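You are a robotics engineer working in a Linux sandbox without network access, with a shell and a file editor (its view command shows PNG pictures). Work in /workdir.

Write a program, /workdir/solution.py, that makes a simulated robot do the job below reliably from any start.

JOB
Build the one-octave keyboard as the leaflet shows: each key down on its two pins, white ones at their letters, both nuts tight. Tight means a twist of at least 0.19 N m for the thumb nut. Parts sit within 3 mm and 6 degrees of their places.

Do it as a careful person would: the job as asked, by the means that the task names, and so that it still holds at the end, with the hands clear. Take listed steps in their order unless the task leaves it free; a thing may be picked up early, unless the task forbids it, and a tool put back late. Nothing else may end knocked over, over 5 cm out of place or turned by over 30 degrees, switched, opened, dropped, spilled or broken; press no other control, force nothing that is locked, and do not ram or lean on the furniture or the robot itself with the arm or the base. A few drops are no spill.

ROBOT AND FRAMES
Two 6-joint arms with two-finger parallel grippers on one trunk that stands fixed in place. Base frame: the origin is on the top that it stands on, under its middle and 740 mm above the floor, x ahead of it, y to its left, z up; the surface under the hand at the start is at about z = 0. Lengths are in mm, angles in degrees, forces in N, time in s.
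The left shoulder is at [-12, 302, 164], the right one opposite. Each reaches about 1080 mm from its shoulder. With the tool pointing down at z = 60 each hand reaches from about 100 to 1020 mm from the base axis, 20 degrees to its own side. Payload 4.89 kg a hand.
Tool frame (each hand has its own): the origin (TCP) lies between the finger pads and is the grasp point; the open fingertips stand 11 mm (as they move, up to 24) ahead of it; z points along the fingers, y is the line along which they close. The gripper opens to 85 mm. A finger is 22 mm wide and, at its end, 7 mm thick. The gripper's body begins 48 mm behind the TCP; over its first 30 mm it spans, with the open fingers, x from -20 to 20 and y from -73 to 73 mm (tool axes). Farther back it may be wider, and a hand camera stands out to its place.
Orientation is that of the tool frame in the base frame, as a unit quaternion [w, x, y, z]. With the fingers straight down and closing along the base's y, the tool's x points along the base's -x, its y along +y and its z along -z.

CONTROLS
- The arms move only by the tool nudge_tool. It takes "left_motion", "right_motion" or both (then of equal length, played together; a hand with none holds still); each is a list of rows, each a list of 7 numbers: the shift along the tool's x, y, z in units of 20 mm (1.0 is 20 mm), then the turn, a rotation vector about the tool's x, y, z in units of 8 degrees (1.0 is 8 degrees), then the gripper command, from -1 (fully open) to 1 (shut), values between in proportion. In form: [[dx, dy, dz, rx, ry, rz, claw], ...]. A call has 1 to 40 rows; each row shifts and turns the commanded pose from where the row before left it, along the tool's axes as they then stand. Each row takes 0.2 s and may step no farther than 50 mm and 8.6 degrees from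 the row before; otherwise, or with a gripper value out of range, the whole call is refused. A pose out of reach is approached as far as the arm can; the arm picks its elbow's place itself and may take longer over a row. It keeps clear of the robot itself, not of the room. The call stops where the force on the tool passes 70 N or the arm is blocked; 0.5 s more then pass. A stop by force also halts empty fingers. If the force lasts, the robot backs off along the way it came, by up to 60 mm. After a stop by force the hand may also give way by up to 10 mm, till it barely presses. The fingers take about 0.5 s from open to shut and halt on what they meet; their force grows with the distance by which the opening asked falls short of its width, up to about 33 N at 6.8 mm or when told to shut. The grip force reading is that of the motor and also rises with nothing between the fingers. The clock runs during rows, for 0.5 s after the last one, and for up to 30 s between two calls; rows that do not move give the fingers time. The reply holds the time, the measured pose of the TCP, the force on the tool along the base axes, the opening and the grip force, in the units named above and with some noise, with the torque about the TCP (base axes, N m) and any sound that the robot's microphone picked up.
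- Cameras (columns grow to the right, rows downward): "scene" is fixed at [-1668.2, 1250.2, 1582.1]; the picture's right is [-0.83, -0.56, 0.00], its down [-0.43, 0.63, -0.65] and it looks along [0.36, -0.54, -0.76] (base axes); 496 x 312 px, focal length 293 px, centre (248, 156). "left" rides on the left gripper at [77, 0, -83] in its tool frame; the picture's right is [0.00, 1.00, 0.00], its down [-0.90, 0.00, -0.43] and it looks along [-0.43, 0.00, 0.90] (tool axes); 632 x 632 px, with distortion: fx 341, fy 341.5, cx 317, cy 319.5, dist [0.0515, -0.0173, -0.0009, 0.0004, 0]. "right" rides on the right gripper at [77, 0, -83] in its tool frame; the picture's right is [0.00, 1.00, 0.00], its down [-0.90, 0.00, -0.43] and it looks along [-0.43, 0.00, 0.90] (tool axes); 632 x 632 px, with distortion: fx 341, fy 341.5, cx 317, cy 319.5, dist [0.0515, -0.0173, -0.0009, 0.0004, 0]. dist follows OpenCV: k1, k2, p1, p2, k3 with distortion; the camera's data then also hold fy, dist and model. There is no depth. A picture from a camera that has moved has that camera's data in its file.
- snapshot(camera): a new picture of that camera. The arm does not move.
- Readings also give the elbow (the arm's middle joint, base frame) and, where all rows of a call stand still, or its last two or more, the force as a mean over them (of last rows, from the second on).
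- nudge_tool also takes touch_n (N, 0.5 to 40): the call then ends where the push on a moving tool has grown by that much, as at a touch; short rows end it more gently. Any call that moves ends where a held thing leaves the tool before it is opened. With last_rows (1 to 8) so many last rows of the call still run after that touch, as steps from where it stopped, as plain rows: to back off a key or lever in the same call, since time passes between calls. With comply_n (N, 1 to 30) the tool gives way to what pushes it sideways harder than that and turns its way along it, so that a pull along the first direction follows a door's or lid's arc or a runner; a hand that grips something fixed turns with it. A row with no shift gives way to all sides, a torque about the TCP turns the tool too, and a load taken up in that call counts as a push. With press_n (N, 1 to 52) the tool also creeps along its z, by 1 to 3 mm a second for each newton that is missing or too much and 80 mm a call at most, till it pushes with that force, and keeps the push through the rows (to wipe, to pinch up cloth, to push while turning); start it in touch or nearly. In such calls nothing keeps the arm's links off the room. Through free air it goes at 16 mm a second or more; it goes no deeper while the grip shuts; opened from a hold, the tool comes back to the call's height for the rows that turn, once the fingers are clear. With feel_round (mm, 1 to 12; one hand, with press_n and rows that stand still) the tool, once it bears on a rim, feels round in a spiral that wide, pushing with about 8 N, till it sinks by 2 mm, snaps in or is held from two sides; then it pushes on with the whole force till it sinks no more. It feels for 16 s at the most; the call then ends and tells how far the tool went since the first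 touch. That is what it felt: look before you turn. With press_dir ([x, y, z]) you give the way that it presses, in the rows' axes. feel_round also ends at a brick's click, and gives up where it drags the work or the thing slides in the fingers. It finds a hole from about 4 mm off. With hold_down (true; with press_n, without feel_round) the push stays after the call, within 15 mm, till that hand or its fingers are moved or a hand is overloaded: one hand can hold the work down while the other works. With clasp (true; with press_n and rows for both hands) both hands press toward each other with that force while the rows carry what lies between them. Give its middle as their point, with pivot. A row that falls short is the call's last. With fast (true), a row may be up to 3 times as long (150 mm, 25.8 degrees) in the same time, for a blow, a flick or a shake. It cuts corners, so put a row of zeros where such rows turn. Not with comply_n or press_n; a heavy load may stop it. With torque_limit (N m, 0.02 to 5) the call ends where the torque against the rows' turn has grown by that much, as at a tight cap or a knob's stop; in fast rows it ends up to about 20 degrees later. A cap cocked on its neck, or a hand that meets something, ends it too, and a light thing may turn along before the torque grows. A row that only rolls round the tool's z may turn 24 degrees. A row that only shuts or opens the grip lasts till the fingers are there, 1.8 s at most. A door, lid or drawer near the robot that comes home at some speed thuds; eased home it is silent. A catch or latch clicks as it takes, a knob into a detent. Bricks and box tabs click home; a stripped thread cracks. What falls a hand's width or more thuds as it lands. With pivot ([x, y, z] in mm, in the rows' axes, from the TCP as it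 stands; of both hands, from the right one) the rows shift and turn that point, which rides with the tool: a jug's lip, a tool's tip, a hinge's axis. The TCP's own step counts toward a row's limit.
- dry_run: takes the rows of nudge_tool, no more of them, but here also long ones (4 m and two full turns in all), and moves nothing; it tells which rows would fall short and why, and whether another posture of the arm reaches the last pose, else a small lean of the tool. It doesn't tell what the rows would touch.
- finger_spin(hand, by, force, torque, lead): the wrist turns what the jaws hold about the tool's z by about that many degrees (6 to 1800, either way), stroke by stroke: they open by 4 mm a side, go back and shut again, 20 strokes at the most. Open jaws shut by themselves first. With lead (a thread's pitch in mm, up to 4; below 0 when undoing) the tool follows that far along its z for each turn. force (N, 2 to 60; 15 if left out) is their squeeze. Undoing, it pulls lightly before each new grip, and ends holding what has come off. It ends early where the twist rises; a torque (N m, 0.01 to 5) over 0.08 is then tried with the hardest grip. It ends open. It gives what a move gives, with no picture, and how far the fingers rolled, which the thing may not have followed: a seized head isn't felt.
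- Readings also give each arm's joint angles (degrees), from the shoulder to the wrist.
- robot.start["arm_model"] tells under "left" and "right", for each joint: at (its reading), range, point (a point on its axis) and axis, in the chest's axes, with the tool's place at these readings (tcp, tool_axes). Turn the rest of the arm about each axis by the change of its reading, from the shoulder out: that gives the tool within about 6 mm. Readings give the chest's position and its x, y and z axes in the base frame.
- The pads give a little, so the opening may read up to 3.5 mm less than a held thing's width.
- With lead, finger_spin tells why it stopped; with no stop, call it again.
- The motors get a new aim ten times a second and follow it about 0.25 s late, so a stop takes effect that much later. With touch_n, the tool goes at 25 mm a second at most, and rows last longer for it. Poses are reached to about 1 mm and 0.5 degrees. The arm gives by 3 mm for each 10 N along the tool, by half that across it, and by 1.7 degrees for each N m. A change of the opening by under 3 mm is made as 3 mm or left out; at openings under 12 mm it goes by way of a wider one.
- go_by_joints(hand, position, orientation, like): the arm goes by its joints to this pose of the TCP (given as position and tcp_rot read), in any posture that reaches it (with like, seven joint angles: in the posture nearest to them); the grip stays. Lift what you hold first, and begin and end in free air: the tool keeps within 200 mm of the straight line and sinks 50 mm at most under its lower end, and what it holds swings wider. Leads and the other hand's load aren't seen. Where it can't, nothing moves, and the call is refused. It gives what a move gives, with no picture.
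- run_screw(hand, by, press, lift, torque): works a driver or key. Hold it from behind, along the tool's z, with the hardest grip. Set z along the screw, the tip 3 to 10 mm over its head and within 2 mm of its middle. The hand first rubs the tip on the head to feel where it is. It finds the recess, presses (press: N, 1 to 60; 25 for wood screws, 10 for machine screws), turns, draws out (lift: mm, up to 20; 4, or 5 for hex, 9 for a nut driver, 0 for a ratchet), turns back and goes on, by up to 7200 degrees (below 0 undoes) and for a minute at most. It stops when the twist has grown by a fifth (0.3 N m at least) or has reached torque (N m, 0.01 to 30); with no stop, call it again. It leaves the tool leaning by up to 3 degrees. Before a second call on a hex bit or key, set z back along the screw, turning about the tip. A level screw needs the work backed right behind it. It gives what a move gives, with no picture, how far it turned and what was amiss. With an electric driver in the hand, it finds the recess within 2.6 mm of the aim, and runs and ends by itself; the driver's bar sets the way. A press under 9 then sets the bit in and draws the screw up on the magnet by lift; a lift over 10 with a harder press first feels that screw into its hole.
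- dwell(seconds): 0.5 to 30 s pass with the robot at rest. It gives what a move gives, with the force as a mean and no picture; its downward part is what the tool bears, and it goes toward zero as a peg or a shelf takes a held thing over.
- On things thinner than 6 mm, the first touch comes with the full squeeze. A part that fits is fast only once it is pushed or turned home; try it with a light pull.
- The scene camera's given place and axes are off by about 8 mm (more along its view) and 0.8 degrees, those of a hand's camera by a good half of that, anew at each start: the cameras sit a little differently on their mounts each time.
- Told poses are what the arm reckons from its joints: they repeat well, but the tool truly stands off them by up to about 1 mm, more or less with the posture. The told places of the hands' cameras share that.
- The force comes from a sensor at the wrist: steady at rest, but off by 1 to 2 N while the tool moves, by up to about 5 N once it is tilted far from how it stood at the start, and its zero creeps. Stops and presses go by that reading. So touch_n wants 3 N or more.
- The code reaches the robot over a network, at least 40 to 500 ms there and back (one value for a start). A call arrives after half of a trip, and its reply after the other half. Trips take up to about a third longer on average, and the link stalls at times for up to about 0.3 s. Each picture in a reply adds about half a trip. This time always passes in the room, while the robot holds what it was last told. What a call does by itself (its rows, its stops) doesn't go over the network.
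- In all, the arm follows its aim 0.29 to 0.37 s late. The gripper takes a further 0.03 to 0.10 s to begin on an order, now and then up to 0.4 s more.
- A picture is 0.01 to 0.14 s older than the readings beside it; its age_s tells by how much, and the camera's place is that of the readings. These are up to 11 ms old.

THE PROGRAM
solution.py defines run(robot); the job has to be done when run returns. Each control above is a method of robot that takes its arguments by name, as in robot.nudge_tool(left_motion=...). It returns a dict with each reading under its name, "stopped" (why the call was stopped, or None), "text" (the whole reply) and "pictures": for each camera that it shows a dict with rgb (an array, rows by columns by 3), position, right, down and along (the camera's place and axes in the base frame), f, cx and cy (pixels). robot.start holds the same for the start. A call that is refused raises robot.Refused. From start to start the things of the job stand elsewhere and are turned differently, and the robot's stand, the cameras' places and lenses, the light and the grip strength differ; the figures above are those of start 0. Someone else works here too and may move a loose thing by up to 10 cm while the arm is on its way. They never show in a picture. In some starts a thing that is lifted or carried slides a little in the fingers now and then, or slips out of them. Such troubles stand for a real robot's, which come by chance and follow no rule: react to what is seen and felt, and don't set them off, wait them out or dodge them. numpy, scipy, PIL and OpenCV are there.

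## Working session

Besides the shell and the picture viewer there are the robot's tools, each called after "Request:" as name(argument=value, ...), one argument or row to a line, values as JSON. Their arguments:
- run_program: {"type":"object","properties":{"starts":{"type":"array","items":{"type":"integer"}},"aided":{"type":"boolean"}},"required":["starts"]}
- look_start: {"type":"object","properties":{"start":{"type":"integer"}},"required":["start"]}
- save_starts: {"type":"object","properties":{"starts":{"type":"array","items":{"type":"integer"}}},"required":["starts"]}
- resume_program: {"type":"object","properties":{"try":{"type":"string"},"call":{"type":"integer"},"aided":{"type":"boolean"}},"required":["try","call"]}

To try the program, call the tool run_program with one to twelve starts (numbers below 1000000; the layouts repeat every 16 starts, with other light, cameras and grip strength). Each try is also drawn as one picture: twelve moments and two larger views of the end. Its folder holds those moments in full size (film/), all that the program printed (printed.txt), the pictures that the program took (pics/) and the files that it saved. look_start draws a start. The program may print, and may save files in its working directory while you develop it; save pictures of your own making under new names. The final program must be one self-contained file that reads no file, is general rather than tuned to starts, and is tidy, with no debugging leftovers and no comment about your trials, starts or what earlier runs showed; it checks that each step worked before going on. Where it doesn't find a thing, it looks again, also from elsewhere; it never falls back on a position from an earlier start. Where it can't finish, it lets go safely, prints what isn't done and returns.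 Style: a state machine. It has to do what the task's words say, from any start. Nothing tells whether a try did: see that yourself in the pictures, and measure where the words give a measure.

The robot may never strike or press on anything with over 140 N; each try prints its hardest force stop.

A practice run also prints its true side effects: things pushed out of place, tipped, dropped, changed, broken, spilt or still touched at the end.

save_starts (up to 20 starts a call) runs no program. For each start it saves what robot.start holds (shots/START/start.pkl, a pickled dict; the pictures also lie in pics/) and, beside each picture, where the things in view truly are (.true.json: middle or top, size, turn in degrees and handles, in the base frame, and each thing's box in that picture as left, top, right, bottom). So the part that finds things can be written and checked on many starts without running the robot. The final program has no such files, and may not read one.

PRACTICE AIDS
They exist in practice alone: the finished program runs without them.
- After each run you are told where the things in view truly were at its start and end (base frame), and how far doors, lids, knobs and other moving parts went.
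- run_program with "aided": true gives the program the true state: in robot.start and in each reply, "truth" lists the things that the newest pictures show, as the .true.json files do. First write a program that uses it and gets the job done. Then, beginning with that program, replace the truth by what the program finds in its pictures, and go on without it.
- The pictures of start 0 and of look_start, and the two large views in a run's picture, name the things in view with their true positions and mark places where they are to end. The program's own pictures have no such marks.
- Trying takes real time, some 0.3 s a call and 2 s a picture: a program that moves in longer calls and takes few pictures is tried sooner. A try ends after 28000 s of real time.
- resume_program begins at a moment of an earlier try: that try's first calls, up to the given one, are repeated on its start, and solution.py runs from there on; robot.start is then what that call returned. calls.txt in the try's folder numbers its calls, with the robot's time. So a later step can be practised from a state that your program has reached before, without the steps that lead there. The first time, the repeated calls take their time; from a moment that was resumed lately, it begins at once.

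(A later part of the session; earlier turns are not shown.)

Request:
run_program(
  starts=[704,705,707,708,710,711,712,713,715,716,718,719],
)

```text
start 704: the program ran to its end; ended at 969 s after 606 calls; force stops 0; side effects: none; picture: runs/031_start704/film.png
truly, at the start (base frame, mm): key frame middle [307.0, -79.0, 39.0], turned -89.0 degrees; note c key middle [313.0, -291.0, 9.0], turned -89.0 degrees; sharp key middle [337.0, 87.0, 15.0], turned -90.0 degrees; note d key middle [297.0, -501.0, 9.0], turned -93.0 degrees; sharp key middle [348.0, 116.0, 15.0], turned -90.0 degrees; note e key middle [376.0, -375.0, 9.0], turned -90.0 degrees; note f key middle [308.0, -235.0, 9.0], turned -88.0 degrees; sharp key middle [332.0, 155.0, 15.0], turned -90.0 degrees; note g key middle [271.0, -550.0, 9.0], turned -89.0 degrees; sharp key middle [342.0, 190.0, 15.0], turned -92.0 degrees; note a key middle [296.0, -334.0, 9.0], turned 90.0 degrees; sharp key middle [358.0, 239.0, 15.0], turned -89.0 degrees; note b key middle [382.0, -437.0, 9.0], turned -85.0 degrees; felt rail middle [383.0, 297.0, 7.0], turned -179.0 degrees; stop rail middle [301.0, 371.0, 7.0], turned -174.0 degrees; keyboard leaflet middle [627.0, -72.0, 133.0], turned -90.0 degrees
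truly, at the end (base frame, mm): key frame middle [305.0, -79.0, 39.0], turned -89.0 degrees; note c key middle [314.0, -8.0, 39.0], turned -89.0 degrees; sharp key middle [342.0, -113.0, 45.0], turned -89.0 degrees; note d key middle [314.0, -32.0, 39.0], turned -89.0 degrees; sharp key middle [342.0, -140.0, 45.0], turned -89.0 degrees; note e key middle [314.0, -55.0, 39.0], turned -89.0 degrees; note f key middle [315.0, -79.0, 39.0], turned -89.0 degrees; sharp key middle [342.0, -86.0, 45.0], turned -89.0 degrees; note g key middle [315.0, -102.0, 39.0], turned -89.0 degrees; sharp key middle [341.0, -46.0, 45.0], turned -89.0 degrees; note a key middle [315.0, -126.0, 39.0], turned -89.0 degrees; sharp key middle [341.0, -16.0, 45.0], turned -88.0 degrees; note b key middle [315.0, -149.0, 39.0], turned -89.0 degrees; felt rail middle [425.0, -77.0, 23.0], turned 91.0 degrees; stop rail middle [350.0, -78.0, 60.0], turned -89.0 degrees; thumb nut middle [351.0, -178.0, 73.0], turned -157.0 degrees
The twist on the left nut is 0.33 N m.
The twist on the right nut is 0.31 N m.
The keyboard is built.

start 705: the program ran to its end; ended at 994 s after 538 calls; force stops 0; side effects: none; picture: runs/031_start705/film.png
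truly, at the start (base frame, mm): key frame middle [299.0, -296.0, 39.0], turned -90.0 degrees; note c key middle [335.0, -486.0, 9.0], turned -90.0 degrees; note d key middle [195.0, -699.0, 9.0], turned -82.0 degrees; sharp key middle [302.0, -80.0, 15.0], turned -92.0 degrees; note e key middle [335.0, -588.0, 9.0], turned -90.0 degrees; note f key middle [321.0, -445.0, 9.0], turned -90.0 degrees; sharp key middle [364.0, -35.0, 15.0], turned -90.0 degrees; note g key middle [345.0, -765.0, 9.0], turned 91.0 degrees; sharp key middle [184.0, 4.0, 15.0], turned -87.0 degrees; note a key middle [254.0, -544.0, 9.0], turned -88.0 degrees; sharp key middle [418.0, 28.0, 15.0], turned -91.0 degrees; note b key middle [337.0, -633.0, 9.0], turned -89.0 degrees; felt rail middle [266.0, 105.0, 7.0], turned 164.0 degrees; stop rail middle [281.0, 177.0, 7.0], turned -3.0 degrees; keyboard leaflet middle [622.0, -278.0, 133.0], turned -91.0 degrees
truly, at the end (base frame, mm): key frame middle [298.0, -296.0, 39.0], turned -90.0 degrees; note c key middle [307.0, -226.0, 39.0], turned -90.0 degrees; sharp key middle [334.0, -263.0, 45.0], turned -90.0 degrees; note d key middle [307.0, -249.0, 39.0], turned -90.0 degrees; sharp key middle [334.0, -234.0, 45.0], turned -89.0 degrees; note e key middle [307.0, -272.0, 39.0], turned -90.0 degrees; note f key middle [308.0, -296.0, 39.0], turned -90.0 degrees; sharp key middle [334.0, -303.0, 45.0], turned -90.0 degrees; note g key middle [307.0, -320.0, 39.0], turned -90.0 degrees; sharp key middle [334.0, -359.0, 45.0], turned -90.0 degrees; note a key middle [307.0, -343.0, 39.0], turned -90.0 degrees; sharp key middle [334.0, -331.0, 45.0], turned -90.0 degrees; note b key middle [307.0, -367.0, 39.0], turned -90.0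 degrees; felt rail middle [418.0, -297.0, 23.0], turned 90.0 degrees; stop rail middle [343.0, -296.0, 60.0], turned -90.0 degrees; thumb nut middle [343.0, -196.0, 73.0], turned 92.0 degrees
The step pick did not work: the part is not where it was seen
The twist on the left nut is 0.30 N m.
The twist on the right nut is 0.30 N m.
The keyboard is built.

start 707: the program ran to its end; ended at 972 s after 508 calls; force stops 0; side effects: none; picture: runs/031_start707/film.png
truly, at the start (base frame, mm): key frame middle [350.0, -190.0, 39.0], turned -88.0 degrees; note c key middle [330.0, -399.0, 9.0], turned -91.0 degrees; sharp key middle [304.0, -20.0, 15.0], turned -83.0 degrees; note d key middle [300.0, -595.0, 9.0], turned -90.0 degrees; sharp key middle [360.0, 27.0, 15.0], turned -87.0 degrees; note e key middle [322.0, -485.0, 9.0], turned -88.0 degrees; note f key middle [313.0, -344.0, 9.0], turned -90.0 degrees; sharp key middle [348.0, 57.0, 15.0], turned -90.0 degrees; note g key middle [345.0, -671.0, 9.0], turned -80.0 degrees; sharp key middle [366.0, 101.0, 15.0], turned -91.0 degrees; note a key middle [321.0, -438.0, 9.0], turned -90.0 degrees; sharp key middle [350.0, 137.0, 15.0], turned -89.0 degrees; note b key middle [267.0, -542.0, 9.0], turned -89.0 degrees; felt rail middle [251.0, 190.0, 7.0], turned -177.0 degrees; stop rail middle [398.0, 266.0, 7.0], turned -177.0 degrees; thumb nut middle [48.0, -128.0, 7.0], turned 49.0 degrees
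truly, at the end (base frame, mm): key frame middle [349.0, -190.0, 39.0], turned -88.0 degrees; note c key middle [357.0, -119.0, 39.0], turned -88.0 degrees; sharp key middle [383.0, -127.0, 45.0], turned -88.0 degrees; note d key middle [358.0, -143.0, 39.0], turned -88.0 degrees; sharp key middle [386.0, -223.0, 45.0], turned -88.0 degrees; note e key middle [358.0, -166.0, 39.0], turned -88.0 degrees; note f key middle [359.0, -190.0, 39.0], turned -88.0 degrees; sharp key middle [387.0, -251.0, 45.0], turned -88.0 degrees; note g key middle [360.0, -213.0, 39.0], turned -88.0 degrees; sharp key middle [384.0, -156.0, 45.0], turned -88.0 degrees; note a key middle [360.0, -237.0, 39.0], turned -89.0 degrees; sharp key middle [386.0, -197.0, 45.0], turned -88.0 degrees; note b key middle [361.0, -260.0, 39.0], turned -88.0 degrees; felt rail middle [470.0, -187.0, 23.0], turned -88.0 degrees; stop rail middle [394.0, -188.0, 60.0], turned 91.0 degrees; thumb nut middle [397.0, -288.0, 73.0], turned 27.0 degrees
The twist on the left nut is 0.33 N m.
The twist on the right nut is 0.33 N m.
The keyboard is built.

start 708: the program ran to its end; ended at 976 s after 586 calls; force stops 0; side effects: none; picture: runs/031_start708/film.png
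truly, at the start (base frame, mm): key frame middle [351.0, -95.0, 39.0], turned -90.0 degrees; note c key middle [322.0, -291.0, 9.0], turned -88.0 degrees; sharp key middle [354.0, 64.0, 15.0], turned -95.0 degrees; note d key middle [304.0, -494.0, 9.0], turned -89.0 degrees; sharp key middle [364.0, 122.0, 15.0], turned -90.0 degrees; note e key middle [345.0, -386.0, 9.0], turned -87.0 degrees; note f key middle [321.0, -245.0, 9.0], turned -90.0 degrees; sharp key middle [348.0, 157.0, 15.0], turned -90.0 degrees; note g key middle [219.0, -570.0, 9.0], turned -99.0 degrees; sharp key middle [384.0, 198.0, 15.0], turned -88.0 degrees; note a key middle [377.0, -337.0, 9.0], turned -90.0 degrees; sharp key middle [305.0, 246.0, 15.0], turned -93.0 degrees; note b key middle [319.0, -447.0, 9.0], turned -93.0 degrees; felt rail middle [351.0, 298.0, 7.0], turned 175.0 degrees; stop rail middle [305.0, 363.0, 7.0], turned 3.0 degrees; keyboard leaflet middle [624.0, -58.0, 133.0], turned -92.0 degrees
truly, at the end (base frame, mm): key frame middle [349.0, -94.0, 39.0], turned -90.0 degrees; note c key middle [359.0, -24.0, 39.0], turned -90.0 degrees; sharp key middle [385.0, -157.0, 45.0], turned -90.0 degrees; note d key middle [359.0, -48.0, 39.0], turned -90.0 degrees; sharp key middle [386.0, -129.0, 45.0], turned -90.0 degrees; note e key middle [359.0, -71.0, 39.0], turned -90.0 degrees; note f key middle [359.0, -95.0, 39.0], turned -90.0 degrees; sharp key middle [386.0, -62.0, 45.0], turned -90.0 degrees; note g key middle [359.0, -118.0, 39.0], turned -90.0 degrees; sharp key middle [386.0, -102.0, 45.0], turned -89.0 degrees; note a key middle [359.0, -142.0, 39.0], turned -90.0 degrees; sharp key middle [385.0, -33.0, 45.0], turned -89.0 degrees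; note b key middle [359.0, -165.0, 39.0], turned -90.0 degrees; felt rail middle [470.0, -95.0, 23.0], turned 90.0 degrees; stop rail middle [394.0, -94.0, 60.0], turned 90.0 degrees; thumb nut middle [394.0, 6.0, 73.0], turned 32.0 degrees
The step pick did not work: the part is not where it was seen
The twist on the left nut is 0.33 N m.
The step pick did not work: the right arm was stopped or has lost its load
The twist on the right nut is 0.34 N m.
The keyboard is built.

start 710: the program ran to its end; ended at 1051 s after 563 calls; force stops 0; side effects: none; picture: runs/031_start710/film.png
truly, at the start (base frame, mm): key frame middle [349.0, -26.0, 39.0], turned -90.0 degrees; note c key middle [273.0, -240.0, 9.0], turned -89.0 degrees; sharp key middle [381.0, 131.0, 15.0], turned -93.0 degrees; note d key middle [322.0, -450.0, 9.0], turned -87.0 degrees; sharp key middle [234.0, 173.0, 15.0], turned -89.0 degrees; note e key middle [326.0, -333.0, 9.0], turned -87.0 degrees; note f key middle [259.0, -184.0, 9.0], turned -86.0 degrees; sharp key middle [333.0, 211.0, 15.0], turned -93.0 degrees; note g key middle [399.0, -505.0, 9.0], turned 92.0 degrees; sharp key middle [348.0, 248.0, 15.0], turned -90.0 degrees; note a key middle [321.0, -288.0, 9.0], turned -90.0 degrees; sharp key middle [246.0, 281.0, 15.0], turned 93.0 degrees; note b key middle [379.0, -392.0, 9.0], turned -87.0 degrees; felt rail middle [231.0, 362.0, 7.0], turned -3.0 degrees; stop rail middle [264.0, 410.0, 7.0], turned 179.0 degrees; keyboard leaflet middle [615.0, -54.0, 133.0], turned -89.0 degrees
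truly, at the end (base frame, mm): key frame middle [347.0, -26.0, 39.0], turned -90.0 degrees; note c key middle [357.0, 45.0, 39.0], turned -90.0 degrees; sharp key middle [384.0, -34.0, 45.0], turned -90.0 degrees; note d key middle [357.0, 21.0, 39.0], turned -90.0 degrees; sharp key middle [383.0, -89.0, 45.0], turned -91.0 degrees; note e key middle [356.0, -3.0, 39.0], turned -90.0 degrees; note f key middle [357.0, -26.0, 39.0], turned -90.0 degrees; sharp key middle [384.0, 7.0, 45.0], turned -90.0 degrees; note g key middle [357.0, -50.0, 39.0], turned -90.0 degrees; sharp key middle [384.0, 36.0, 45.0], turned -90.0 degrees; note a key middle [357.0, -73.0, 39.0], turned -91.0 degrees; sharp key middle [384.0, -61.0, 45.0], turned -90.0 degrees; note b key middle [355.0, -96.0, 39.0], turned -90.0 degrees; felt rail middle [467.0, -27.0, 23.0], turned -91.0 degrees; stop rail middle [392.0, -27.0, 60.0], turned -91.0 degrees; thumb nut middle [393.0, 74.0, 73.0], turned 116.0 degrees
The step carry did not work: the part has slid in the fingers
The step pick did not work: the part is not where it was seen
The twist on the left nut is 0.38 N m.
The twist on the right nut is 0.34 N m.
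The keyboard is built.

start 711: the program ran to its end; ended at 974 s after 534 calls; force stops 0; side effects: none; picture: runs/031_start711/film.png
truly, at the start (base frame, mm): key frame middle [348.0, -384.0, 39.0], turned -83.0 degrees; note c key middle [280.0, -586.0, 9.0], turned -91.0 degrees; sharp key middle [348.0, -225.0, 15.0], turned -90.0 degrees; note d key middle [316.0, -793.0, 9.0], turned -89.0 degrees; sharp key middle [347.0, -191.0, 15.0], turned 91.0 degrees; note e key middle [321.0, -686.0, 9.0], turned -92.0 degrees; note f key middle [321.0, -545.0, 9.0], turned -90.0 degrees; sharp key middle [373.0, -146.0, 15.0], turned -86.0 degrees; note g key middle [454.0, -870.0, 9.0], turned -79.0 degrees; sharp key middle [442.0, -101.0, 15.0], turned -85.0 degrees; note a key middle [331.0, -636.0, 9.0], turned -92.0 degrees; sharp key middle [354.0, -54.0, 15.0], turned -94.0 degrees; note b key middle [207.0, -737.0, 9.0], turned -89.0 degrees; felt rail middle [369.0, 2.0, 7.0], turned 177.0 degrees; stop rail middle [161.0, 56.0, 7.0], turned 3.0 degrees; thumb nut middle [102.0, -205.0, 7.0], turned 76.0 degrees
truly, at the end (base frame, mm): key frame middle [347.0, -383.0, 39.0], turned -83.0 degrees; note c key middle [347.0, -312.0, 39.0], turned -83.0 degrees; sharp key middle [390.0, -441.0, 45.0], turned -83.0 degrees; note d key middle [350.0, -335.0, 39.0], turned -83.0 degrees; sharp key middle [379.0, -346.0, 45.0], turned -83.0 degrees; note e key middle [353.0, -359.0, 39.0], turned -82.0 degrees; note f key middle [356.0, -382.0, 39.0], turned -83.0 degrees; sharp key middle [374.0, -318.0, 45.0], turned -82.0 degrees; note g key middle [359.0, -406.0, 39.0], turned -83.0 degrees; sharp key middle [388.0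, -413.0, 45.0], turned -82.0 degrees; note a key middle [363.0, -429.0, 39.0], turned -83.0 degrees; sharp key middle [384.0, -386.0, 45.0], turned -82.0 degrees; note b key middle [366.0, -453.0, 39.0], turned -83.0 degrees; felt rail middle [466.0, -368.0, 23.0], turned 97.0 degrees; stop rail middle [392.0, -377.0, 60.0], turned -83.0 degrees; thumb nut middle [404.0, -477.0, 73.0], turned 63.0 degrees
The step pick did not work: the part is not where it was seen
The twist on the left nut is 0.30 N m.
The twist on the right nut is 0.32 N m.
The keyboard is built.

start 712: the program ran to its end; ended at 961 s after 534 calls; force stops 0; side effects: none; picture: runs/031_start712/film.png
truly, at the start (base frame, mm): key frame middle [329.0, -294.0, 39.0], turned -89.0 degrees; note c key middle [321.0, -495.0, 9.0], turned -90.0 degrees; sharp key middle [389.0, -126.0, 15.0], turned -88.0 degrees; note d key middle [291.0, -680.0, 9.0], turned -93.0 degrees; sharp key middle [366.0, -80.0, 15.0], turned -94.0 degrees; note e key middle [299.0, -581.0, 9.0], turned -88.0 degrees; note f key middle [310.0, -452.0, 9.0], turned -92.0 degrees; sharp key middle [342.0, -34.0, 15.0], turned -93.0 degrees; note g key middle [345.0, -754.0, 9.0], turned 80.0 degrees; sharp key middle [348.0, -2.0, 15.0], turned -90.0 degrees; note a key middle [222.0, -536.0, 9.0], turned -90.0 degrees; sharp key middle [392.0, 41.0, 15.0], turned -90.0 degrees; note b key middle [288.0, -629.0, 9.0], turned -89.0 degrees; felt rail middle [228.0, 84.0, 7.0], turned -178.0 degrees; stop rail middle [347.0, 162.0, 7.0], turned 1.0 degrees; keyboard leaflet middle [629.0, -279.0, 133.0], turned -92.0 degrees
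truly, at the end (base frame, mm): key frame middle [327.0, -293.0, 39.0], turned -88.0 degrees; note c key middle [335.0, -222.0, 39.0], turned -88.0 degrees; sharp key middle [362.0, -230.0, 45.0], turned -88.0 degrees; note d key middle [335.0, -246.0, 39.0], turned -88.0 degrees; sharp key middle [363.0, -259.0, 45.0], turned -88.0 degrees; note e key middle [336.0, -269.0, 39.0], turned -88.0 degrees; note f key middle [337.0, -293.0, 39.0], turned -88.0 degrees; sharp key middle [364.0, -300.0, 45.0], turned -88.0 degrees; note g key middle [338.0, -316.0, 39.0], turned -88.0 degrees; sharp key middle [365.0, -327.0, 45.0], turned -88.0 degrees; note a key middle [338.0, -340.0, 39.0], turned -88.0 degrees; sharp key middle [366.0, -354.0, 45.0], turned -89.0 degrees; note b key middle [339.0, -364.0, 39.0], turned -88.0 degrees; felt rail middle [448.0, -290.0, 23.0], turned -89.0 degrees; stop rail middle [373.0, -292.0, 60.0], turned 92.0 degrees; thumb nut middle [369.0, -192.0, 73.0], turned -75.0 degrees
The twist on the left nut is 0.29 N m.
The twist on the right nut is 0.32 N m.
The keyboard is built.

start 713: the program ran to its end; ended at 974 s after 560 calls; force stops 0; side effects: none; picture: runs/031_start713/film.png
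truly, at the start (base frame, mm): key frame middle [332.0, -474.0, 39.0], turned -87.0 degrees; note c key middle [287.0, -678.0, 9.0], turned -92.0 degrees; sharp key middle [348.0, -325.0, 15.0], turned -90.0 degrees; note d key middle [335.0, -887.0, 9.0], turned -90.0 degrees; sharp key middle [298.0, -286.0, 15.0], turned -84.0 degrees; note e key middle [196.0, -785.0, 9.0], turned -85.0 degrees; note f key middle [237.0, -633.0, 9.0], turned -88.0 degrees; sharp key middle [334.0, -235.0, 15.0], turned -91.0 degrees; note g key middle [375.0, -957.0, 9.0], turned 99.0 degrees; sharp key middle [257.0, -198.0, 15.0], turned -92.0 degrees; note a key middle [347.0, -727.0, 9.0], turned -92.0 degrees; sharp key middle [342.0, -160.0, 15.0], turned 85.0 degrees; note b key middle [206.0, -843.0, 9.0], turned -87.0 degrees; felt rail middle [333.0, -114.0, 7.0], turned 176.0 degrees; stop rail middle [376.0, -34.0, 7.0], turned -179.0 degrees; keyboard leaflet middle [621.0, -544.0, 133.0], turned -91.0 degrees
truly, at the end (base frame, mm): key frame middle [331.0, -473.0, 39.0], turned -87.0 degrees; note c key middle [337.0, -402.0, 39.0], turned -87.0 degrees; sharp key middle [368.0, -505.0, 45.0], turned -87.0 degrees; note d key middle [338.0, -426.0, 39.0], turned -87.0 degrees; sharp key middle [364.0, -409.0, 45.0], turned -86.0 degrees; note e key middle [339.0, -449.0, 39.0], turned -87.0 degrees; note f key middle [340.0, -472.0, 39.0], turned -87.0 degrees; sharp key middle [365.0, -438.0, 45.0], turned -87.0 degrees; note g key middle [342.0, -496.0, 39.0], turned -87.0 degrees; sharp key middle [371.0, -533.0, 45.0], turned -87.0 degrees; note a key middle [342.0, -519.0, 39.0], turned -87.0 degrees; sharp key middle [368.0, -478.0, 45.0], turned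 -86.0 degrees; note b key middle [344.0, -543.0, 39.0], turned -87.0 degrees; felt rail middle [451.0, -466.0, 23.0], turned 93.0 degrees; stop rail middle [376.0, -470.0, 60.0], turned 93.0 degrees; thumb nut middle [381.0, -570.0, 73.0], turned 81.0 degrees
The step pick did not work: the part is not where it was seen
The twist on the left nut is 0.29 N m.
The twist on the right nut is 0.30 N m.
The keyboard is built.

start 715: the program ran to its end; ended at 1058 s after 528 calls; force stops 0; side effects: none; picture: runs/031_start715/film.png
truly, at the start (base frame, mm): key frame middle [334.0, -79.0, 39.0], turned -91.0 degrees; note c key middle [325.0, -297.0, 9.0], turned -90.0 degrees; sharp key middle [364.0, 70.0, 15.0], turned -89.0 degrees; note d key middle [302.0, -487.0, 9.0], turned -92.0 degrees; sharp key middle [368.0, 122.0, 15.0], turned -87.0 degrees; note e key middle [333.0, -392.0, 9.0], turned -89.0 degrees; note f key middle [336.0, -248.0, 9.0], turned -95.0 degrees; sharp key middle [342.0, 170.0, 15.0], turned -90.0 degrees; note g key middle [347.0, -567.0, 9.0], turned -98.0 degrees; sharp key middle [287.0, 202.0, 15.0], turned -91.0 degrees; note a key middle [321.0, -338.0, 9.0], turned -90.0 degrees; sharp key middle [392.0, 262.0, 15.0], turned -88.0 degrees; note b key middle [308.0, -435.0, 9.0], turned -91.0 degrees; stop rail middle [338.0, 324.0, 7.0], turned 167.0 degrees; keyboard leaflet middle [613.0, -97.0, 133.0], turned -89.0 degrees
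truly, at the end (base frame, mm): key frame middle [333.0, -79.0, 39.0], turned -91.0 degrees; note c key middle [344.0, -8.0, 39.0], turned -91.0 degrees; sharp key middle [367.0, -142.0, 45.0], turned -91.0 degrees; note d key middle [344.0, -32.0, 39.0], turned -91.0 degrees; sharp key middle [369.0, -87.0, 45.0], turned -91.0 degrees; note e key middle [343.0, -56.0, 39.0], turned -91.0 degrees; note f key middle [342.0, -79.0, 39.0], turned -91.0 degrees; sharp key middle [370.0, -46.0, 45.0], turned -91.0 degrees; note g key middle [342.0, -102.0, 39.0], turned -91.0 degrees; sharp key middle [370.0, -17.0, 45.0], turned -90.0 degrees; note a key middle [342.0, -126.0, 39.0], turned -91.0 degrees; sharp key middle [369.0, -114.0, 45.0], turned -91.0 degrees; note b key middle [341.0, -150.0, 39.0], turned -91.0 degrees; felt rail middle [452.0, -82.0, 23.0], turned -91.0 degrees; stop rail middle [377.0, -80.0, 60.0], turned 89.0 degrees; thumb nut middle [380.0, 20.0, 73.0], turned 103.0 degrees
The twist on the left nut is 0.29 N m.
The twist on the right nut is 0.34 N m.
The keyboard is built.

start 716: the program ran to its end; ended at 1436 s after 726 calls; force stops 0; side effects: none; picture: runs/031_start716/film.png
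truly, at the start (base frame, mm): key frame middle [348.0, -278.0, 39.0], turned -91.0 degrees; note c key middle [321.0, -495.0, 9.0], turned -90.0 degrees; sharp key middle [359.0, -119.0, 15.0], turned -91.0 degrees; note d key middle [291.0, -730.0, 9.0], turned -90.0 degrees; sharp key middle [348.0, -82.0, 15.0], turned -88.0 degrees; note e key middle [336.0, -584.0, 9.0], turned -89.0 degrees; note f key middle [315.0, -443.0, 9.0], turned -88.0 degrees; sharp key middle [358.0, -41.0, 15.0], turned -92.0 degrees; note g key middle [414.0, -785.0, 9.0], turned -94.0 degrees; sharp key middle [423.0, 0.0, 15.0], turned -92.0 degrees; note a key middle [306.0, -539.0, 9.0], turned -92.0 degrees; sharp key middle [467.0, 58.0, 15.0], turned -90.0 degrees; note b key middle [399.0, -642.0, 9.0], turned -85.0 degrees; stop rail middle [484.0, 144.0, 7.0], turned -20.0 degrees; keyboard leaflet middle [622.0, -244.0, 133.0], turned -92.0 degrees
truly, at the end (base frame, mm): key frame middle [346.0, -277.0, 39.0], turned -91.0 degrees; note c key middle [357.0, -207.0, 39.0], turned -90.0 degrees; sharp key middle [383.0, -286.0, 45.0], turned -90.0 degrees; note d key middle [356.0, -230.0, 39.0], turned -91.0 degrees; sharp key middle [384.0, -216.0, 45.0], turned -90.0 degrees; note e key middle [357.0, -254.0, 39.0], turned -91.0 degrees; note f key middle [356.0, -278.0, 39.0], turned -91.0 degrees; sharp key middle [383.0, -245.0, 45.0], turned -91.0 degrees; note g key middle [356.0, -300.0, 39.0], turned -90.0 degrees; sharp key middle [382.0, -312.0, 45.0], turned -90.0 degrees; note a key middle [356.0, -325.0, 39.0], turned -91.0 degrees; sharp key middle [381.0, -341.0, 45.0], turned -91.0 degrees; note b key middle [356.0, -348.0, 39.0], turned -91.0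 degrees; felt rail middle [466.0, -279.0, 23.0], turned -91.0 degrees; stop rail middle [392.0, -278.0, 60.0], turned -91.0 degrees; thumb nut middle [390.0, -378.0, 73.0], turned -110.0 degrees
The step pick did not work: the right arm was stopped or has lost its load
The twist on the left nut is 0.28 N m.
The twist on the right nut is 0.28 N m.
The keyboard is built.

start 718: the program ran to its end; ended at 1069 s after 611 calls; force stops 0; side effects: none; picture: runs/031_start718/film.png
truly, at the start (base frame, mm): key frame middle [336.0, -49.0, 39.0], turned -91.0 degrees; note c key middle [304.0, -245.0, 9.0], turned -88.0 degrees; note d key middle [321.0, -440.0, 9.0], turned -90.0 degrees; sharp key middle [361.0, 159.0, 15.0], turned -86.0 degrees; note e key middle [383.0, -338.0, 9.0], turned -92.0 degrees; note f key middle [321.0, -195.0, 9.0], turned -90.0 degrees; note g key middle [275.0, -517.0, 9.0], turned -81.0 degrees; sharp key middle [309.0, 262.0, 15.0], turned -90.0 degrees; note a key middle [321.0, -288.0, 9.0], turned -90.0 degrees; sharp key middle [438.0, 293.0, 15.0], turned -89.0 degrees; note b key middle [334.0, -396.0, 9.0], turned -92.0 degrees; felt rail middle [233.0, 359.0, 7.0], turned 180.0 degrees; stop rail middle [300.0, 412.0, 7.0], turned -5.0 degrees; keyboard leaflet middle [623.0, 0.0, 133.0], turned -89.0 degrees
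truly, at the end (base frame, mm): key frame middle [335.0, -50.0, 39.0], turned -91.0 degrees; note c key middle [346.0, 21.0, 39.0], turned -90.0 degrees; sharp key middle [371.0, -58.0, 45.0], turned -90.0 degrees; note d key middle [345.0, -3.0, 39.0], turned -91.0 degrees; sharp key middle [372.0, -17.0, 45.0], turned -91.0 degrees; note e key middle [345.0, -27.0, 39.0], turned -91.0 degrees; note f key middle [345.0, -50.0, 39.0], turned -91.0 degrees; sharp key middle [370.0, -85.0, 45.0], turned -90.0 degrees; note g key middle [344.0, -73.0, 39.0], turned -91.0 degrees; sharp key middle [372.0, 11.0, 45.0], turned -90.0 degrees; note a key middle [344.0, -97.0, 39.0], turned -91.0 degrees; sharp key middle [370.0, -112.0, 45.0], turned -91.0 degrees; note b key middle [343.0, -121.0, 39.0], turned -91.0 degrees; felt rail middle [455.0, -52.0, 23.0], turned -91.0 degrees; stop rail middle [380.0, -50.0, 60.0], turned 89.0 degrees; thumb nut middle [378.0, -151.0, 73.0], turned -49.0 degrees
The step pick did not work: the left arm was stopped or has lost its load
The step pick did not work: the fingers met something
The twist on the left nut is 0.34 N m.
The step pick did not work: the right arm was stopped or has lost its load
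The twist on the right nut is 0.30 N m.
The keyboard is built.

start 719: the program ran to its end; ended at 1094 s after 573 calls; force stops 0; side effects: none; picture: runs/031_start719/film.png
truly, at the start (base frame, mm): key frame middle [347.0, -189.0, 39.0], turned -92.0 degrees; note c key middle [311.0, -394.0, 9.0], turned -92.0 degrees; sharp key middle [336.0, -27.0, 15.0], turned -82.0 degrees; note d key middle [285.0, -588.0, 9.0], turned -94.0 degrees; sharp key middle [353.0, 26.0, 15.0], turned -89.0 degrees; note e key middle [321.0, -485.0, 9.0], turned -90.0 degrees; note f key middle [342.0, -346.0, 9.0], turned -89.0 degrees; sharp key middle [331.0, 67.0, 15.0], turned -93.0 degrees; note g key middle [307.0, -673.0, 9.0], turned -99.0 degrees; sharp key middle [348.0, 98.0, 15.0], turned -90.0 degrees; note a key middle [321.0, -438.0, 9.0], turned -90.0 degrees; sharp key middle [330.0, 132.0, 15.0], turned -92.0 degrees; note b key middle [310.0, -529.0, 9.0], turned -92.0 degrees; felt rail middle [322.0, 209.0, 7.0], turned -168.0 degrees; stop rail middle [73.0, 218.0, 7.0], turned 42.0 degrees; thumb nut middle [171.0, -34.0, 7.0], turned -176.0 degrees
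truly, at the end (base frame, mm): key frame middle [345.0, -189.0, 39.0], turned -93.0 degrees; note c key middle [358.0, -119.0, 39.0], turned -93.0 degrees; sharp key middle [384.0, -129.0, 45.0], turned -92.0 degrees; note d key middle [357.0, -143.0, 39.0], turned -93.0 degrees; sharp key middle [383.0, -158.0, 45.0], turned -93.0 degrees; note e key middle [355.0, -166.0, 39.0], turned -93.0 degrees; note f key middle [355.0, -190.0, 39.0], turned -93.0 degrees; sharp key middle [381.0, -198.0, 45.0], turned -93.0 degrees; note g key middle [353.0, -212.0, 39.0], turned -93.0 degrees; sharp key middle [378.0, -253.0, 45.0], turned -93.0 degrees; note a key middle [352.0, -236.0, 39.0], turned -93.0 degrees; sharp key middle [379.0, -226.0, 45.0], turned -93.0 degrees; note b key middle [351.0, -260.0, 39.0], turned -93.0 degrees; felt rail middle [465.0, -195.0, 23.0], turned -93.0 degrees; stop rail middle [390.0, -191.0, 60.0], turned 87.0 degrees; thumb nut middle [394.0, -91.0, 73.0], turned 158.0 degrees
The step pick did not work: the part is not where it was seen
The step carry did not work: the part has slid in the fingers
The twist on the left nut is 0.30 N m.
The twist on the right nut is 0.30 N m.
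The keyboard is built.
```

```bash
cd /workdir && cmp solution.py dev/solution_031.bak && echo same && cat dev/last.py && python3 dev/last.py 031; ls; ls v | head -50; cat /tmp/chk.py
```

```text
same
import sys,glob,os,cv2,numpy as np
ims=[]
for d in sorted(glob.glob(f'/workdir/runs/{sys.argv[1]}_*')):
    f=sorted(glob.glob(d+'/pics/*.png'),key=lambda f:int(os.path.basename(f).split('_')[0]))[-1]
    im=cv2.imread(f)[0:420,60:572]; im=cv2.resize(im,None,fx=.9,fy=.9,interpolation=cv2.INTER_AREA)
    cv2.putText(im,d[-3:],(5,22),0,.8,(0,0,255),2); ims.append(im)
while len(ims)%4: ims.append(ims[0]*0)
cv2.imwrite('/workdir/v/s1.png',np.vstack([np.hstack(ims[i:i+4]) for i in range(0,len(ims),4)]))
dev
log.txt
pics
runs
shots
solution.py
src
src_v1
src_v2
src_v3
src_v4
src_v5
src_v6
src_v7
src_v8
src_v9
start0
v
a.png
all_left.png
all_right.png
all_scene.png
leaf.png
s1.png
s2.png
s3.png
import numpy as np
# frame x,y,yaw ; C..B ; sharps ; felt ; stop ; nut   (copied from the run's report)
R={512:((305,-78,-89),[(314,-8),(314,-31),(314,-55),(315,-79),(315,-102),(315,-126),(316,-149)],[(342,-112),(343,-140),(342,-86),(341,-45),(341,-16)],(425,-77),(351,-78),(352,-178)),
513:((297,-295,-90),[(307,-225),(307,-249),(307,-272),(307,-296),(307,-320),(307,-342),(307,-366)],[(334,-263),(334,-234),(334,-304),(334,-358),(334,-330)],(418,-296),(342,-296),(342,-396)),
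514:((286,-287,-88),[(294,-216),(295,-240),(296,-264),(296,-287),(297,-311),(298,-334),(298,-358)],[(321,-225),(322,-253),(323,-294),(324,-321),(325,-348)],(406,-283),(332,-286),(334,-386)),
516:((349,-95,-90),[(359,-24),(359,-48),(359,-72),(358,-95),(359,-118),(358,-142),(358,-165)],[(385,-157),(385,-129),(385,-62),(386,-103),(385,-33)],(468,-95),(394,-94),(394,5)),
517:((316,-183,-89),[(325,-112),(326,-136),(326,-160),(327,-183),(327,-206),(327,-230),(327,-253)],[(354,-217),(353,-121),(353,-149),(354,-245),(353,-190)],(437,-182),(362,-183),(361,-82)),
518:((348,-25,-90),[(358,46),(358,22),(357,-2),(358,-25),(358,-49),(357,-72),(357,-96)],[(384,-33),(385,-88),(384,7),(384,37),(385,-60)],(468,-25),(393,-26),(393,75)),
519:((347,-383,-83),[(348,-312),(351,-335),(354,-359),(357,-383),(360,-406),(362,-429),(365,-453)],[(387,-413),(379,-346),(375,-318),(391,-441),(384,-387)],(466,-368),(392,-377),(404,-477)),
521:((330,-472,-87),[(336,-401),(337,-425),(338,-448),(340,-472),(341,-495),(342,-519),(344,-542)],[(367,-478),(363,-408),(365,-438),(370,-532),(368,-505)],(450,-466),(374,-470),(381,-569)),
522:((337,-195,-90),[(347,-125),(347,-148),(347,-172),(347,-196),(347,-218),(347,-242),(347,-266)],[(374,-134),(374,-163),(374,-203),(374,-230),(373,-258)],(458,-195),(382,-195),(383,-95)),
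523:((333,-78,-91),[(344,-8),(344,-32),(343,-56),(343,-79),(342,-102),(342,-126),(341,-150)],[(367,-142),(369,-87),(370,-46),(370,-17),(368,-114)],(453,-81),(378,-79),(379,21)),
524:((346,-277,-91),[(356,-207),(356,-230),(356,-254),(356,-277),(355,-301),(355,-324),(355,-348)],[(382,-215),(382,-244),(382,-285),(382,-312),(382,-340)],(466,-277),(391,-276),(390,-377)),
526:((334,-49,-91),[(345,21),(345,-3),(345,-26),(344,-50),(344,-73),(343,-97),(343,-120)],[(371,-58),(371,-17),(372,12),(370,-113),(370,-85)],(455,-52),(380,-51),(378,-150))}
for k,(f,w,s,fe,st,n) in R.items():
    a=np.radians(f[2]+90); M=np.array([[np.cos(a),np.sin(a)],[-np.sin(a),np.cos(a)]]); L=lambda p:(np.array(p,float)-f[:2])@M.T+(-15.15,0)
    s=L(s); s=s[np.argsort(-s[:,1])]; n=L(n)
    e=[L(w)-[(-6,(3-i)*23.5) for i in range(7)],s-[(21.5,y) for y in (61.1,32.9,-8.39,-35.25,-62.11)],[L(fe)-(105,0),L(st)-(30,0),abs(n)-(30,100)]]
    print(k,[round(float(np.linalg.norm(x,axis=1).max()),1) for x in e])
```

View /workdir/v/s1.png

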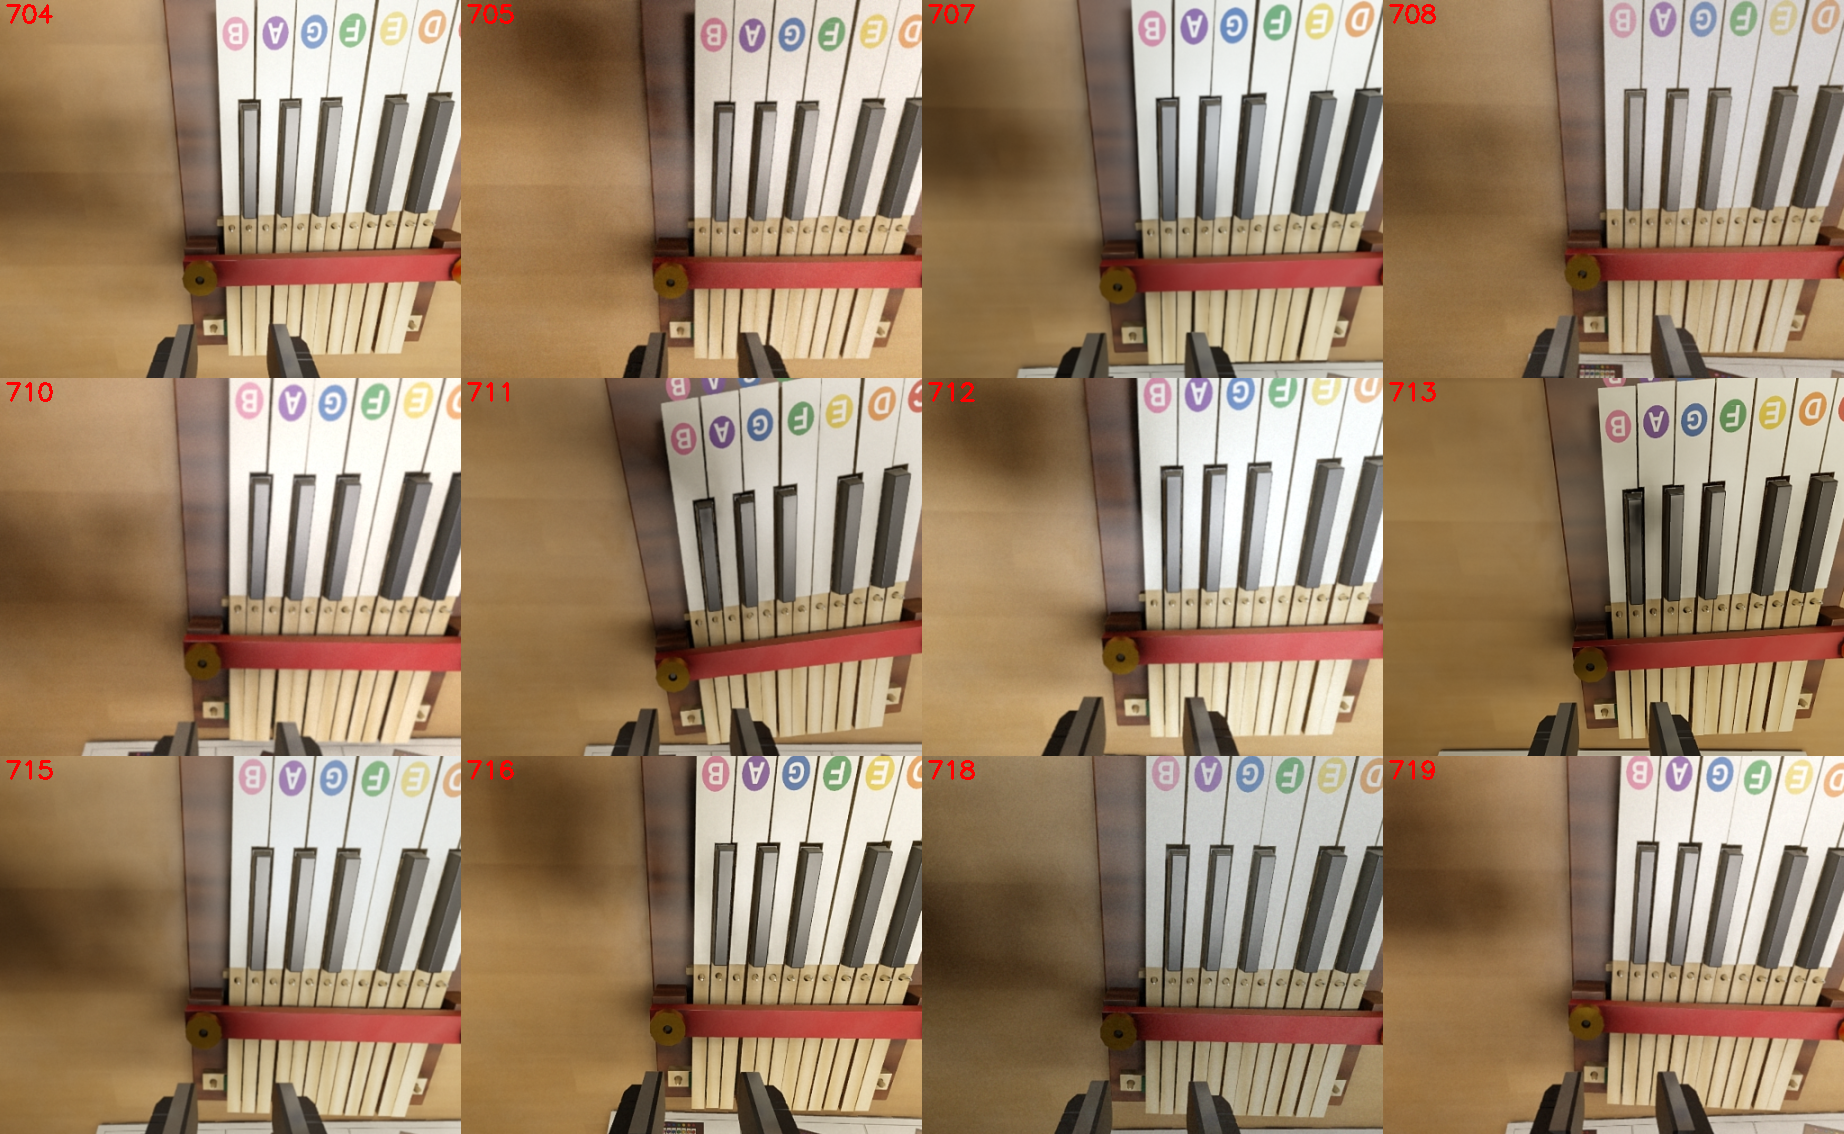

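```bash
cd /workdir && ls runs | tail -15; ls runs/031_704; for d in runs/031_*; do echo "== $d"; cat $d/printed.txt | head -30; done
```

```text
028_start620
029_start406
030_start406
031_start704
031_start705
031_start707
031_start708
031_start710
031_start711
031_start712
031_start713
031_start715
031_start716
031_start718
031_start719
== runs/031_start704
The twist on the left nut is 0.33 N m.
The twist on the right nut is 0.31 N m.
The keyboard is built.
== runs/031_start705
The step pick did not work: the part is not where it was seen
The twist on the left nut is 0.30 N m.
The twist on the right nut is 0.30 N m.
The keyboard is built.
== runs/031_start707
The twist on the left nut is 0.33 N m.
The twist on the right nut is 0.33 N m.
The keyboard is built.
== runs/031_start708
The step pick did not work: the part is not where it was seen
The twist on the left nut is 0.33 N m.
The step pick did not work: the right arm was stopped or has lost its load
The twist on the right nut is 0.34 N m.
The keyboard is built.
== runs/031_start710
The step carry did not work: the part has slid in the fingers
The step pick did not work: the part is not where it was seen
The twist on the left nut is 0.38 N m.
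The twist on the right nut is 0.34 N m.
The keyboard is built.
== runs/031_start711
The step pick did not work: the part is not where it was seen
The twist on the left nut is 0.30 N m.
The twist on the right nut is 0.32 N m.
The keyboard is built.
== runs/031_start712
The twist on the left nut is 0.29 N m.
The twist on the right nut is 0.32 N m.
The keyboard is built.
== runs/031_start713
The step pick did not work: the part is not where it was seen
The twist on the left nut is 0.29 N m.
The twist on the right nut is 0.30 N m.
The keyboard is built.
== runs/031_start715
The twist on the left nut is 0.29 N m.
The twist on the right nut is 0.34 N m.
The keyboard is built.
== runs/031_start716
The step pick did not work: the right arm was stopped or has lost its load
The twist on the left nut is 0.28 N m.
The twist on the right nut is 0.28 N m.
The keyboard is built.
== runs/031_start718
The step pick did not work: the left arm was stopped or has lost its load
The step pick did not work: the fingers met something
The twist on the left nut is 0.34 N m.
The step pick did not work: the right arm was stopped or has lost its load
The twist on the right nut is 0.30 N m.
The keyboard is built.
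== runs/031_start719
The step pick did not work: the part is not where it was seen
The step carry did not work: the part has slid in the fingers
The twist on the left nut is 0.30 N m.
The twist on the right nut is 0.30 N m.
The keyboard is built.ls: cannot access 'runs/031_704': No such file or directory
```

```bash
cd /workdir && ls runs/031_start718 runs/031_start718/film; ls runs/031_start718/pics | tail -12; head -5 runs/031_start718/calls.txt | cut -c1-300; for s in 708 716 718; do echo == $s; grep -n -i -E "stop|left the|thud|lost" runs/031_start$s/calls.txt | cut -c1-260 | head -20; done
```

```text
runs/031_start718:
calls.txt
film
film.png
pics
printed.txt
solution.py

runs/031_start718/film:
00_0s.png
01_38s.png
02_69s.png
03_115s.png
04_166s.png
05_207s.png
06_286s.png
07_357s.png
08_493s.png
09_770s.png
10_854s.png
11_1069s.png
621_right.json
621_right.png
626_right.json
626_right.png
630_right.json
630_right.png
633_right.json
633_right.png
658_right.json
658_right.png
661_right.json
661_right.png
1 1.0 s nudge_tool
2 1.1 s dry_run
3 4.3 s nudge_tool
4 4.4 s dry_run
5 4.6 s dry_run
== 708
== 716
== 718
```

```bash
cd /workdir && grep -n "lost its load" -B25 -A5 solution.py | head -120; grep -n -i -E "start ?[0-9]|trial|earlier run|debug|TODO|open\(|truth" solution.py | head
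```

```text
920-        for goal in path:
921-            if goal is None:
922-                rows += [self.row(here, here)] * 2
923-                continue
924-            whole = to_step(inv(here) @ goal)
925-            count = int(max(norm(whole[:3]) / step, norm(whole[3:]) / 8.4)) + 1
926-            poses = [here @ from_step(whole * i / count) for i in range(count + 1)]
927-            rows += [self.row(*pair) for pair in zip(poses, poses[1:])]
928-            here = goal
929-        return rows
930-
931-    def nudge(self, rows, **options):
932-        return self.rig.call("nudge_tool", **{self.name + "_motion": rows}, **options)["stopped"]
933-
934-    def move(self, *path, step=None, **options):
935-        """Follows a path. Returns False if a touch that was asked for ended it."""
936-        rows = self.rows(path, step or (36.0 if self.load else 48.0))
937-        if not rows:
938-            return True
939-        for first in range(0, len(rows), 40):
940-            stopped = self.nudge(rows[first:first + 40], **options)
941-            if stopped or (self.load and not self.holds()):
942-                self.aim = self.tool
943-                if "touch_n" in options and self.holds() == bool(self.load):
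944-                    return False
945:                raise Trouble(f"the {self.name} arm was stopped or has lost its load")
946-        goal = [goal for goal in path if goal is not None][-1]
947-        miss = to_step(inv(goal) @ self.tool)
948-        short = norm(miss[:3]) > 6 or norm(miss[3:]) > 3
949-        self.aim = goal @ from_step(miss * (1 if short else 0.5))
950-        if short:
```

```bash
cd /workdir && cat > /tmp/m.py <<'E'
import glob,os,cv2,numpy as np
ims=[]
for d in sorted(glob.glob('/workdir/runs/031_*')):
    im=cv2.imread(d+'/film.png'); print(d[-3:],im.shape)
E
python3 /tmp/m.py; grep -n "def holds" -A12 solution.py; grep -n "def pick" -A75 solution.py | head -150
```

```text
704 (1000, 1280, 3)
705 (1000, 1280, 3)
707 (1000, 1280, 3)
708 (1000, 1280, 3)
710 (1000, 1280, 3)
711 (1000, 1280, 3)
712 (1000, 1280, 3)
713 (1000, 1280, 3)
715 (1000, 1280, 3)
716 (1000, 1280, 3)
718 (1000, 1280, 3)
719 (1000, 1280, 3)
989:    def holds(self):
990-        return self.load is not None and -4 < self.width - self.load.shape.width < 3
991-
992-    def grasp(self, shape, grip):
993-        self.set_opening(0)
994-        self.load = Thing(shape, inv(grip))
995-        if not self.holds():
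996-            self.let_go()
997-            raise Trouble("the fingers did not close on the part")
998-
999-    def let_go(self):
1000-        load, self.load = self.load, None
1001-        self.set_opening(load.shape.opening)
1652:    def pick(self):
1653-        """Looks at the part from close by, takes it and lifts it."""
1654-        arm, part, take = self.arm, self.part, self.take
1655-        self.snags.append(take.tool)     # till the part is up
1656-        self.rig.travel(arm, take.near)
1657-        shape, before, view = part.shape, part.pose, arm.look()
1658-        self.lose(part)
1659-        quality = find_closely(view, part, self.around())
1660-        if quality < (0.45 if part.astray and part.kind != "nut" else 0.65) or apart(part.pose, before) > 15:
1661-            raise Trouble("the part is not where it was seen")
1662-        if part.shape is not shape:
1663-            self.loose.append(self.lost.pop())
1664-            return self.choose
1665-        tool = take.tool
1666-        try:
1667-            if not arm.move(tool @ pose(z=-24), tool, step=6, touch_n=6):
1668-                raise Trouble("the fingers met something")
1669-            arm.grasp(part.shape, take.grip)
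1670-            if part.pose[2, 3] > 5 and not arm.move(raised(arm.aim, 30), step=3, touch_n=7):
1671-                arm.move(tool, step=3, touch_n=7)
1672-                raise Trouble("the part is stuck")
1673-        except Trouble:
1674-            if arm.load:
1675-                arm.let_go()
1676-            arm.back_off(30)
1677-            raise
1678-        self.lost.remove(part)
1679-        arm.move(*halting(self.rig.ascent(arm, arm.aim, arm.load)))
1680-        self.snags.pop()
1681-        arm.see_load(arm.look(), self.around())
1682-        if self.goal is not None:
1683-            return self.carry
1684-        if shape.roll:
1685-            return self.turn_over if part.kind == "nut" else self.hand_over
1686-        return self.put_down
1687-
1688-    def hand_over(self):
1689-        """Passes a part that has rolled over to the other hand, which takes it a quarter turn nearer to upright."""
1690-        giver, taker = self.arm, self.rig.other(self.arm)
1691-        roll = giver.load.shape.roll
1692-        shapes = [rolled(giver.load.kind, new) for new in ((90, 270) if roll == 180 else (0,))]
1693-        taker.opening = round(shapes[0].width + 24)
1694-        ways = ((*way, shape) for shape in shapes for way in self.meetings(giver, shape))
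1695-        for giving, taking, hold, shape in cheapest(ways, 10):
1696-            if self.rig.reaches(giver, giving):
1697-                self.rig.travel(giver, giving)
1698-                with suppress(Trouble):
1699-                    path = self.rig.way(taker, taking @ pose(z=-90), idle=giving)
1700-                    break
1701-        else:
1702-            raise Trouble("the hands cannot meet")
1703-        taker.move(*path, taking @ pose(z=-35))
1704-        try:
1705-            if not taker.move(taking, step=6, touch_n=8):
1706-                raise Trouble("the fingers met something")
1707-            taker.grasp(shape, hold)
1708-            giver.let_go()
1709-            self.arm = taker
1710-        finally:
1711-            self.rig.other(self.arm).back_off(100)
1712-        return self.put_down
1713-
1714-    def turn_over(self):
1715-        """Lays down a nut that is not upright and turns it: from its back onto its rim, from there onto its collar."""
1716-        arm, shape, grip = self.arm, self.arm.load.shape, inv(self.arm.load.pose)
1717-
1718-        def tool(place, height, tilt, aside=0, deep=0):
1719-            return raised(place, height) @ pose(pitch=tilt) @ pose(-aside, 0, fingertip(shape.width) - deep) @ DOWN
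1720-
1721-        options = ((cost + max(self.rig.strain(arm, hold) + 22 * (50 - finger_gap(hold, shape.opening, self.around()))
1722-                               for hold in (tool(place, 10, tilt) for tilt in (50, 0, -40))), place)
1723-                   for cost, free in self.free_places(shape) for place in (free, free @ pose(yaw=90)))
1724-        for place, in cheapest(options, 12):
1725-            down = place @ pose(yaw=-yaw_of(grip)) @ grip
1726-            if self.rig.reaches(arm, raised(down, 30), tool(place, 35, 50), tool(place, 35, -40)):
1727-                break
```

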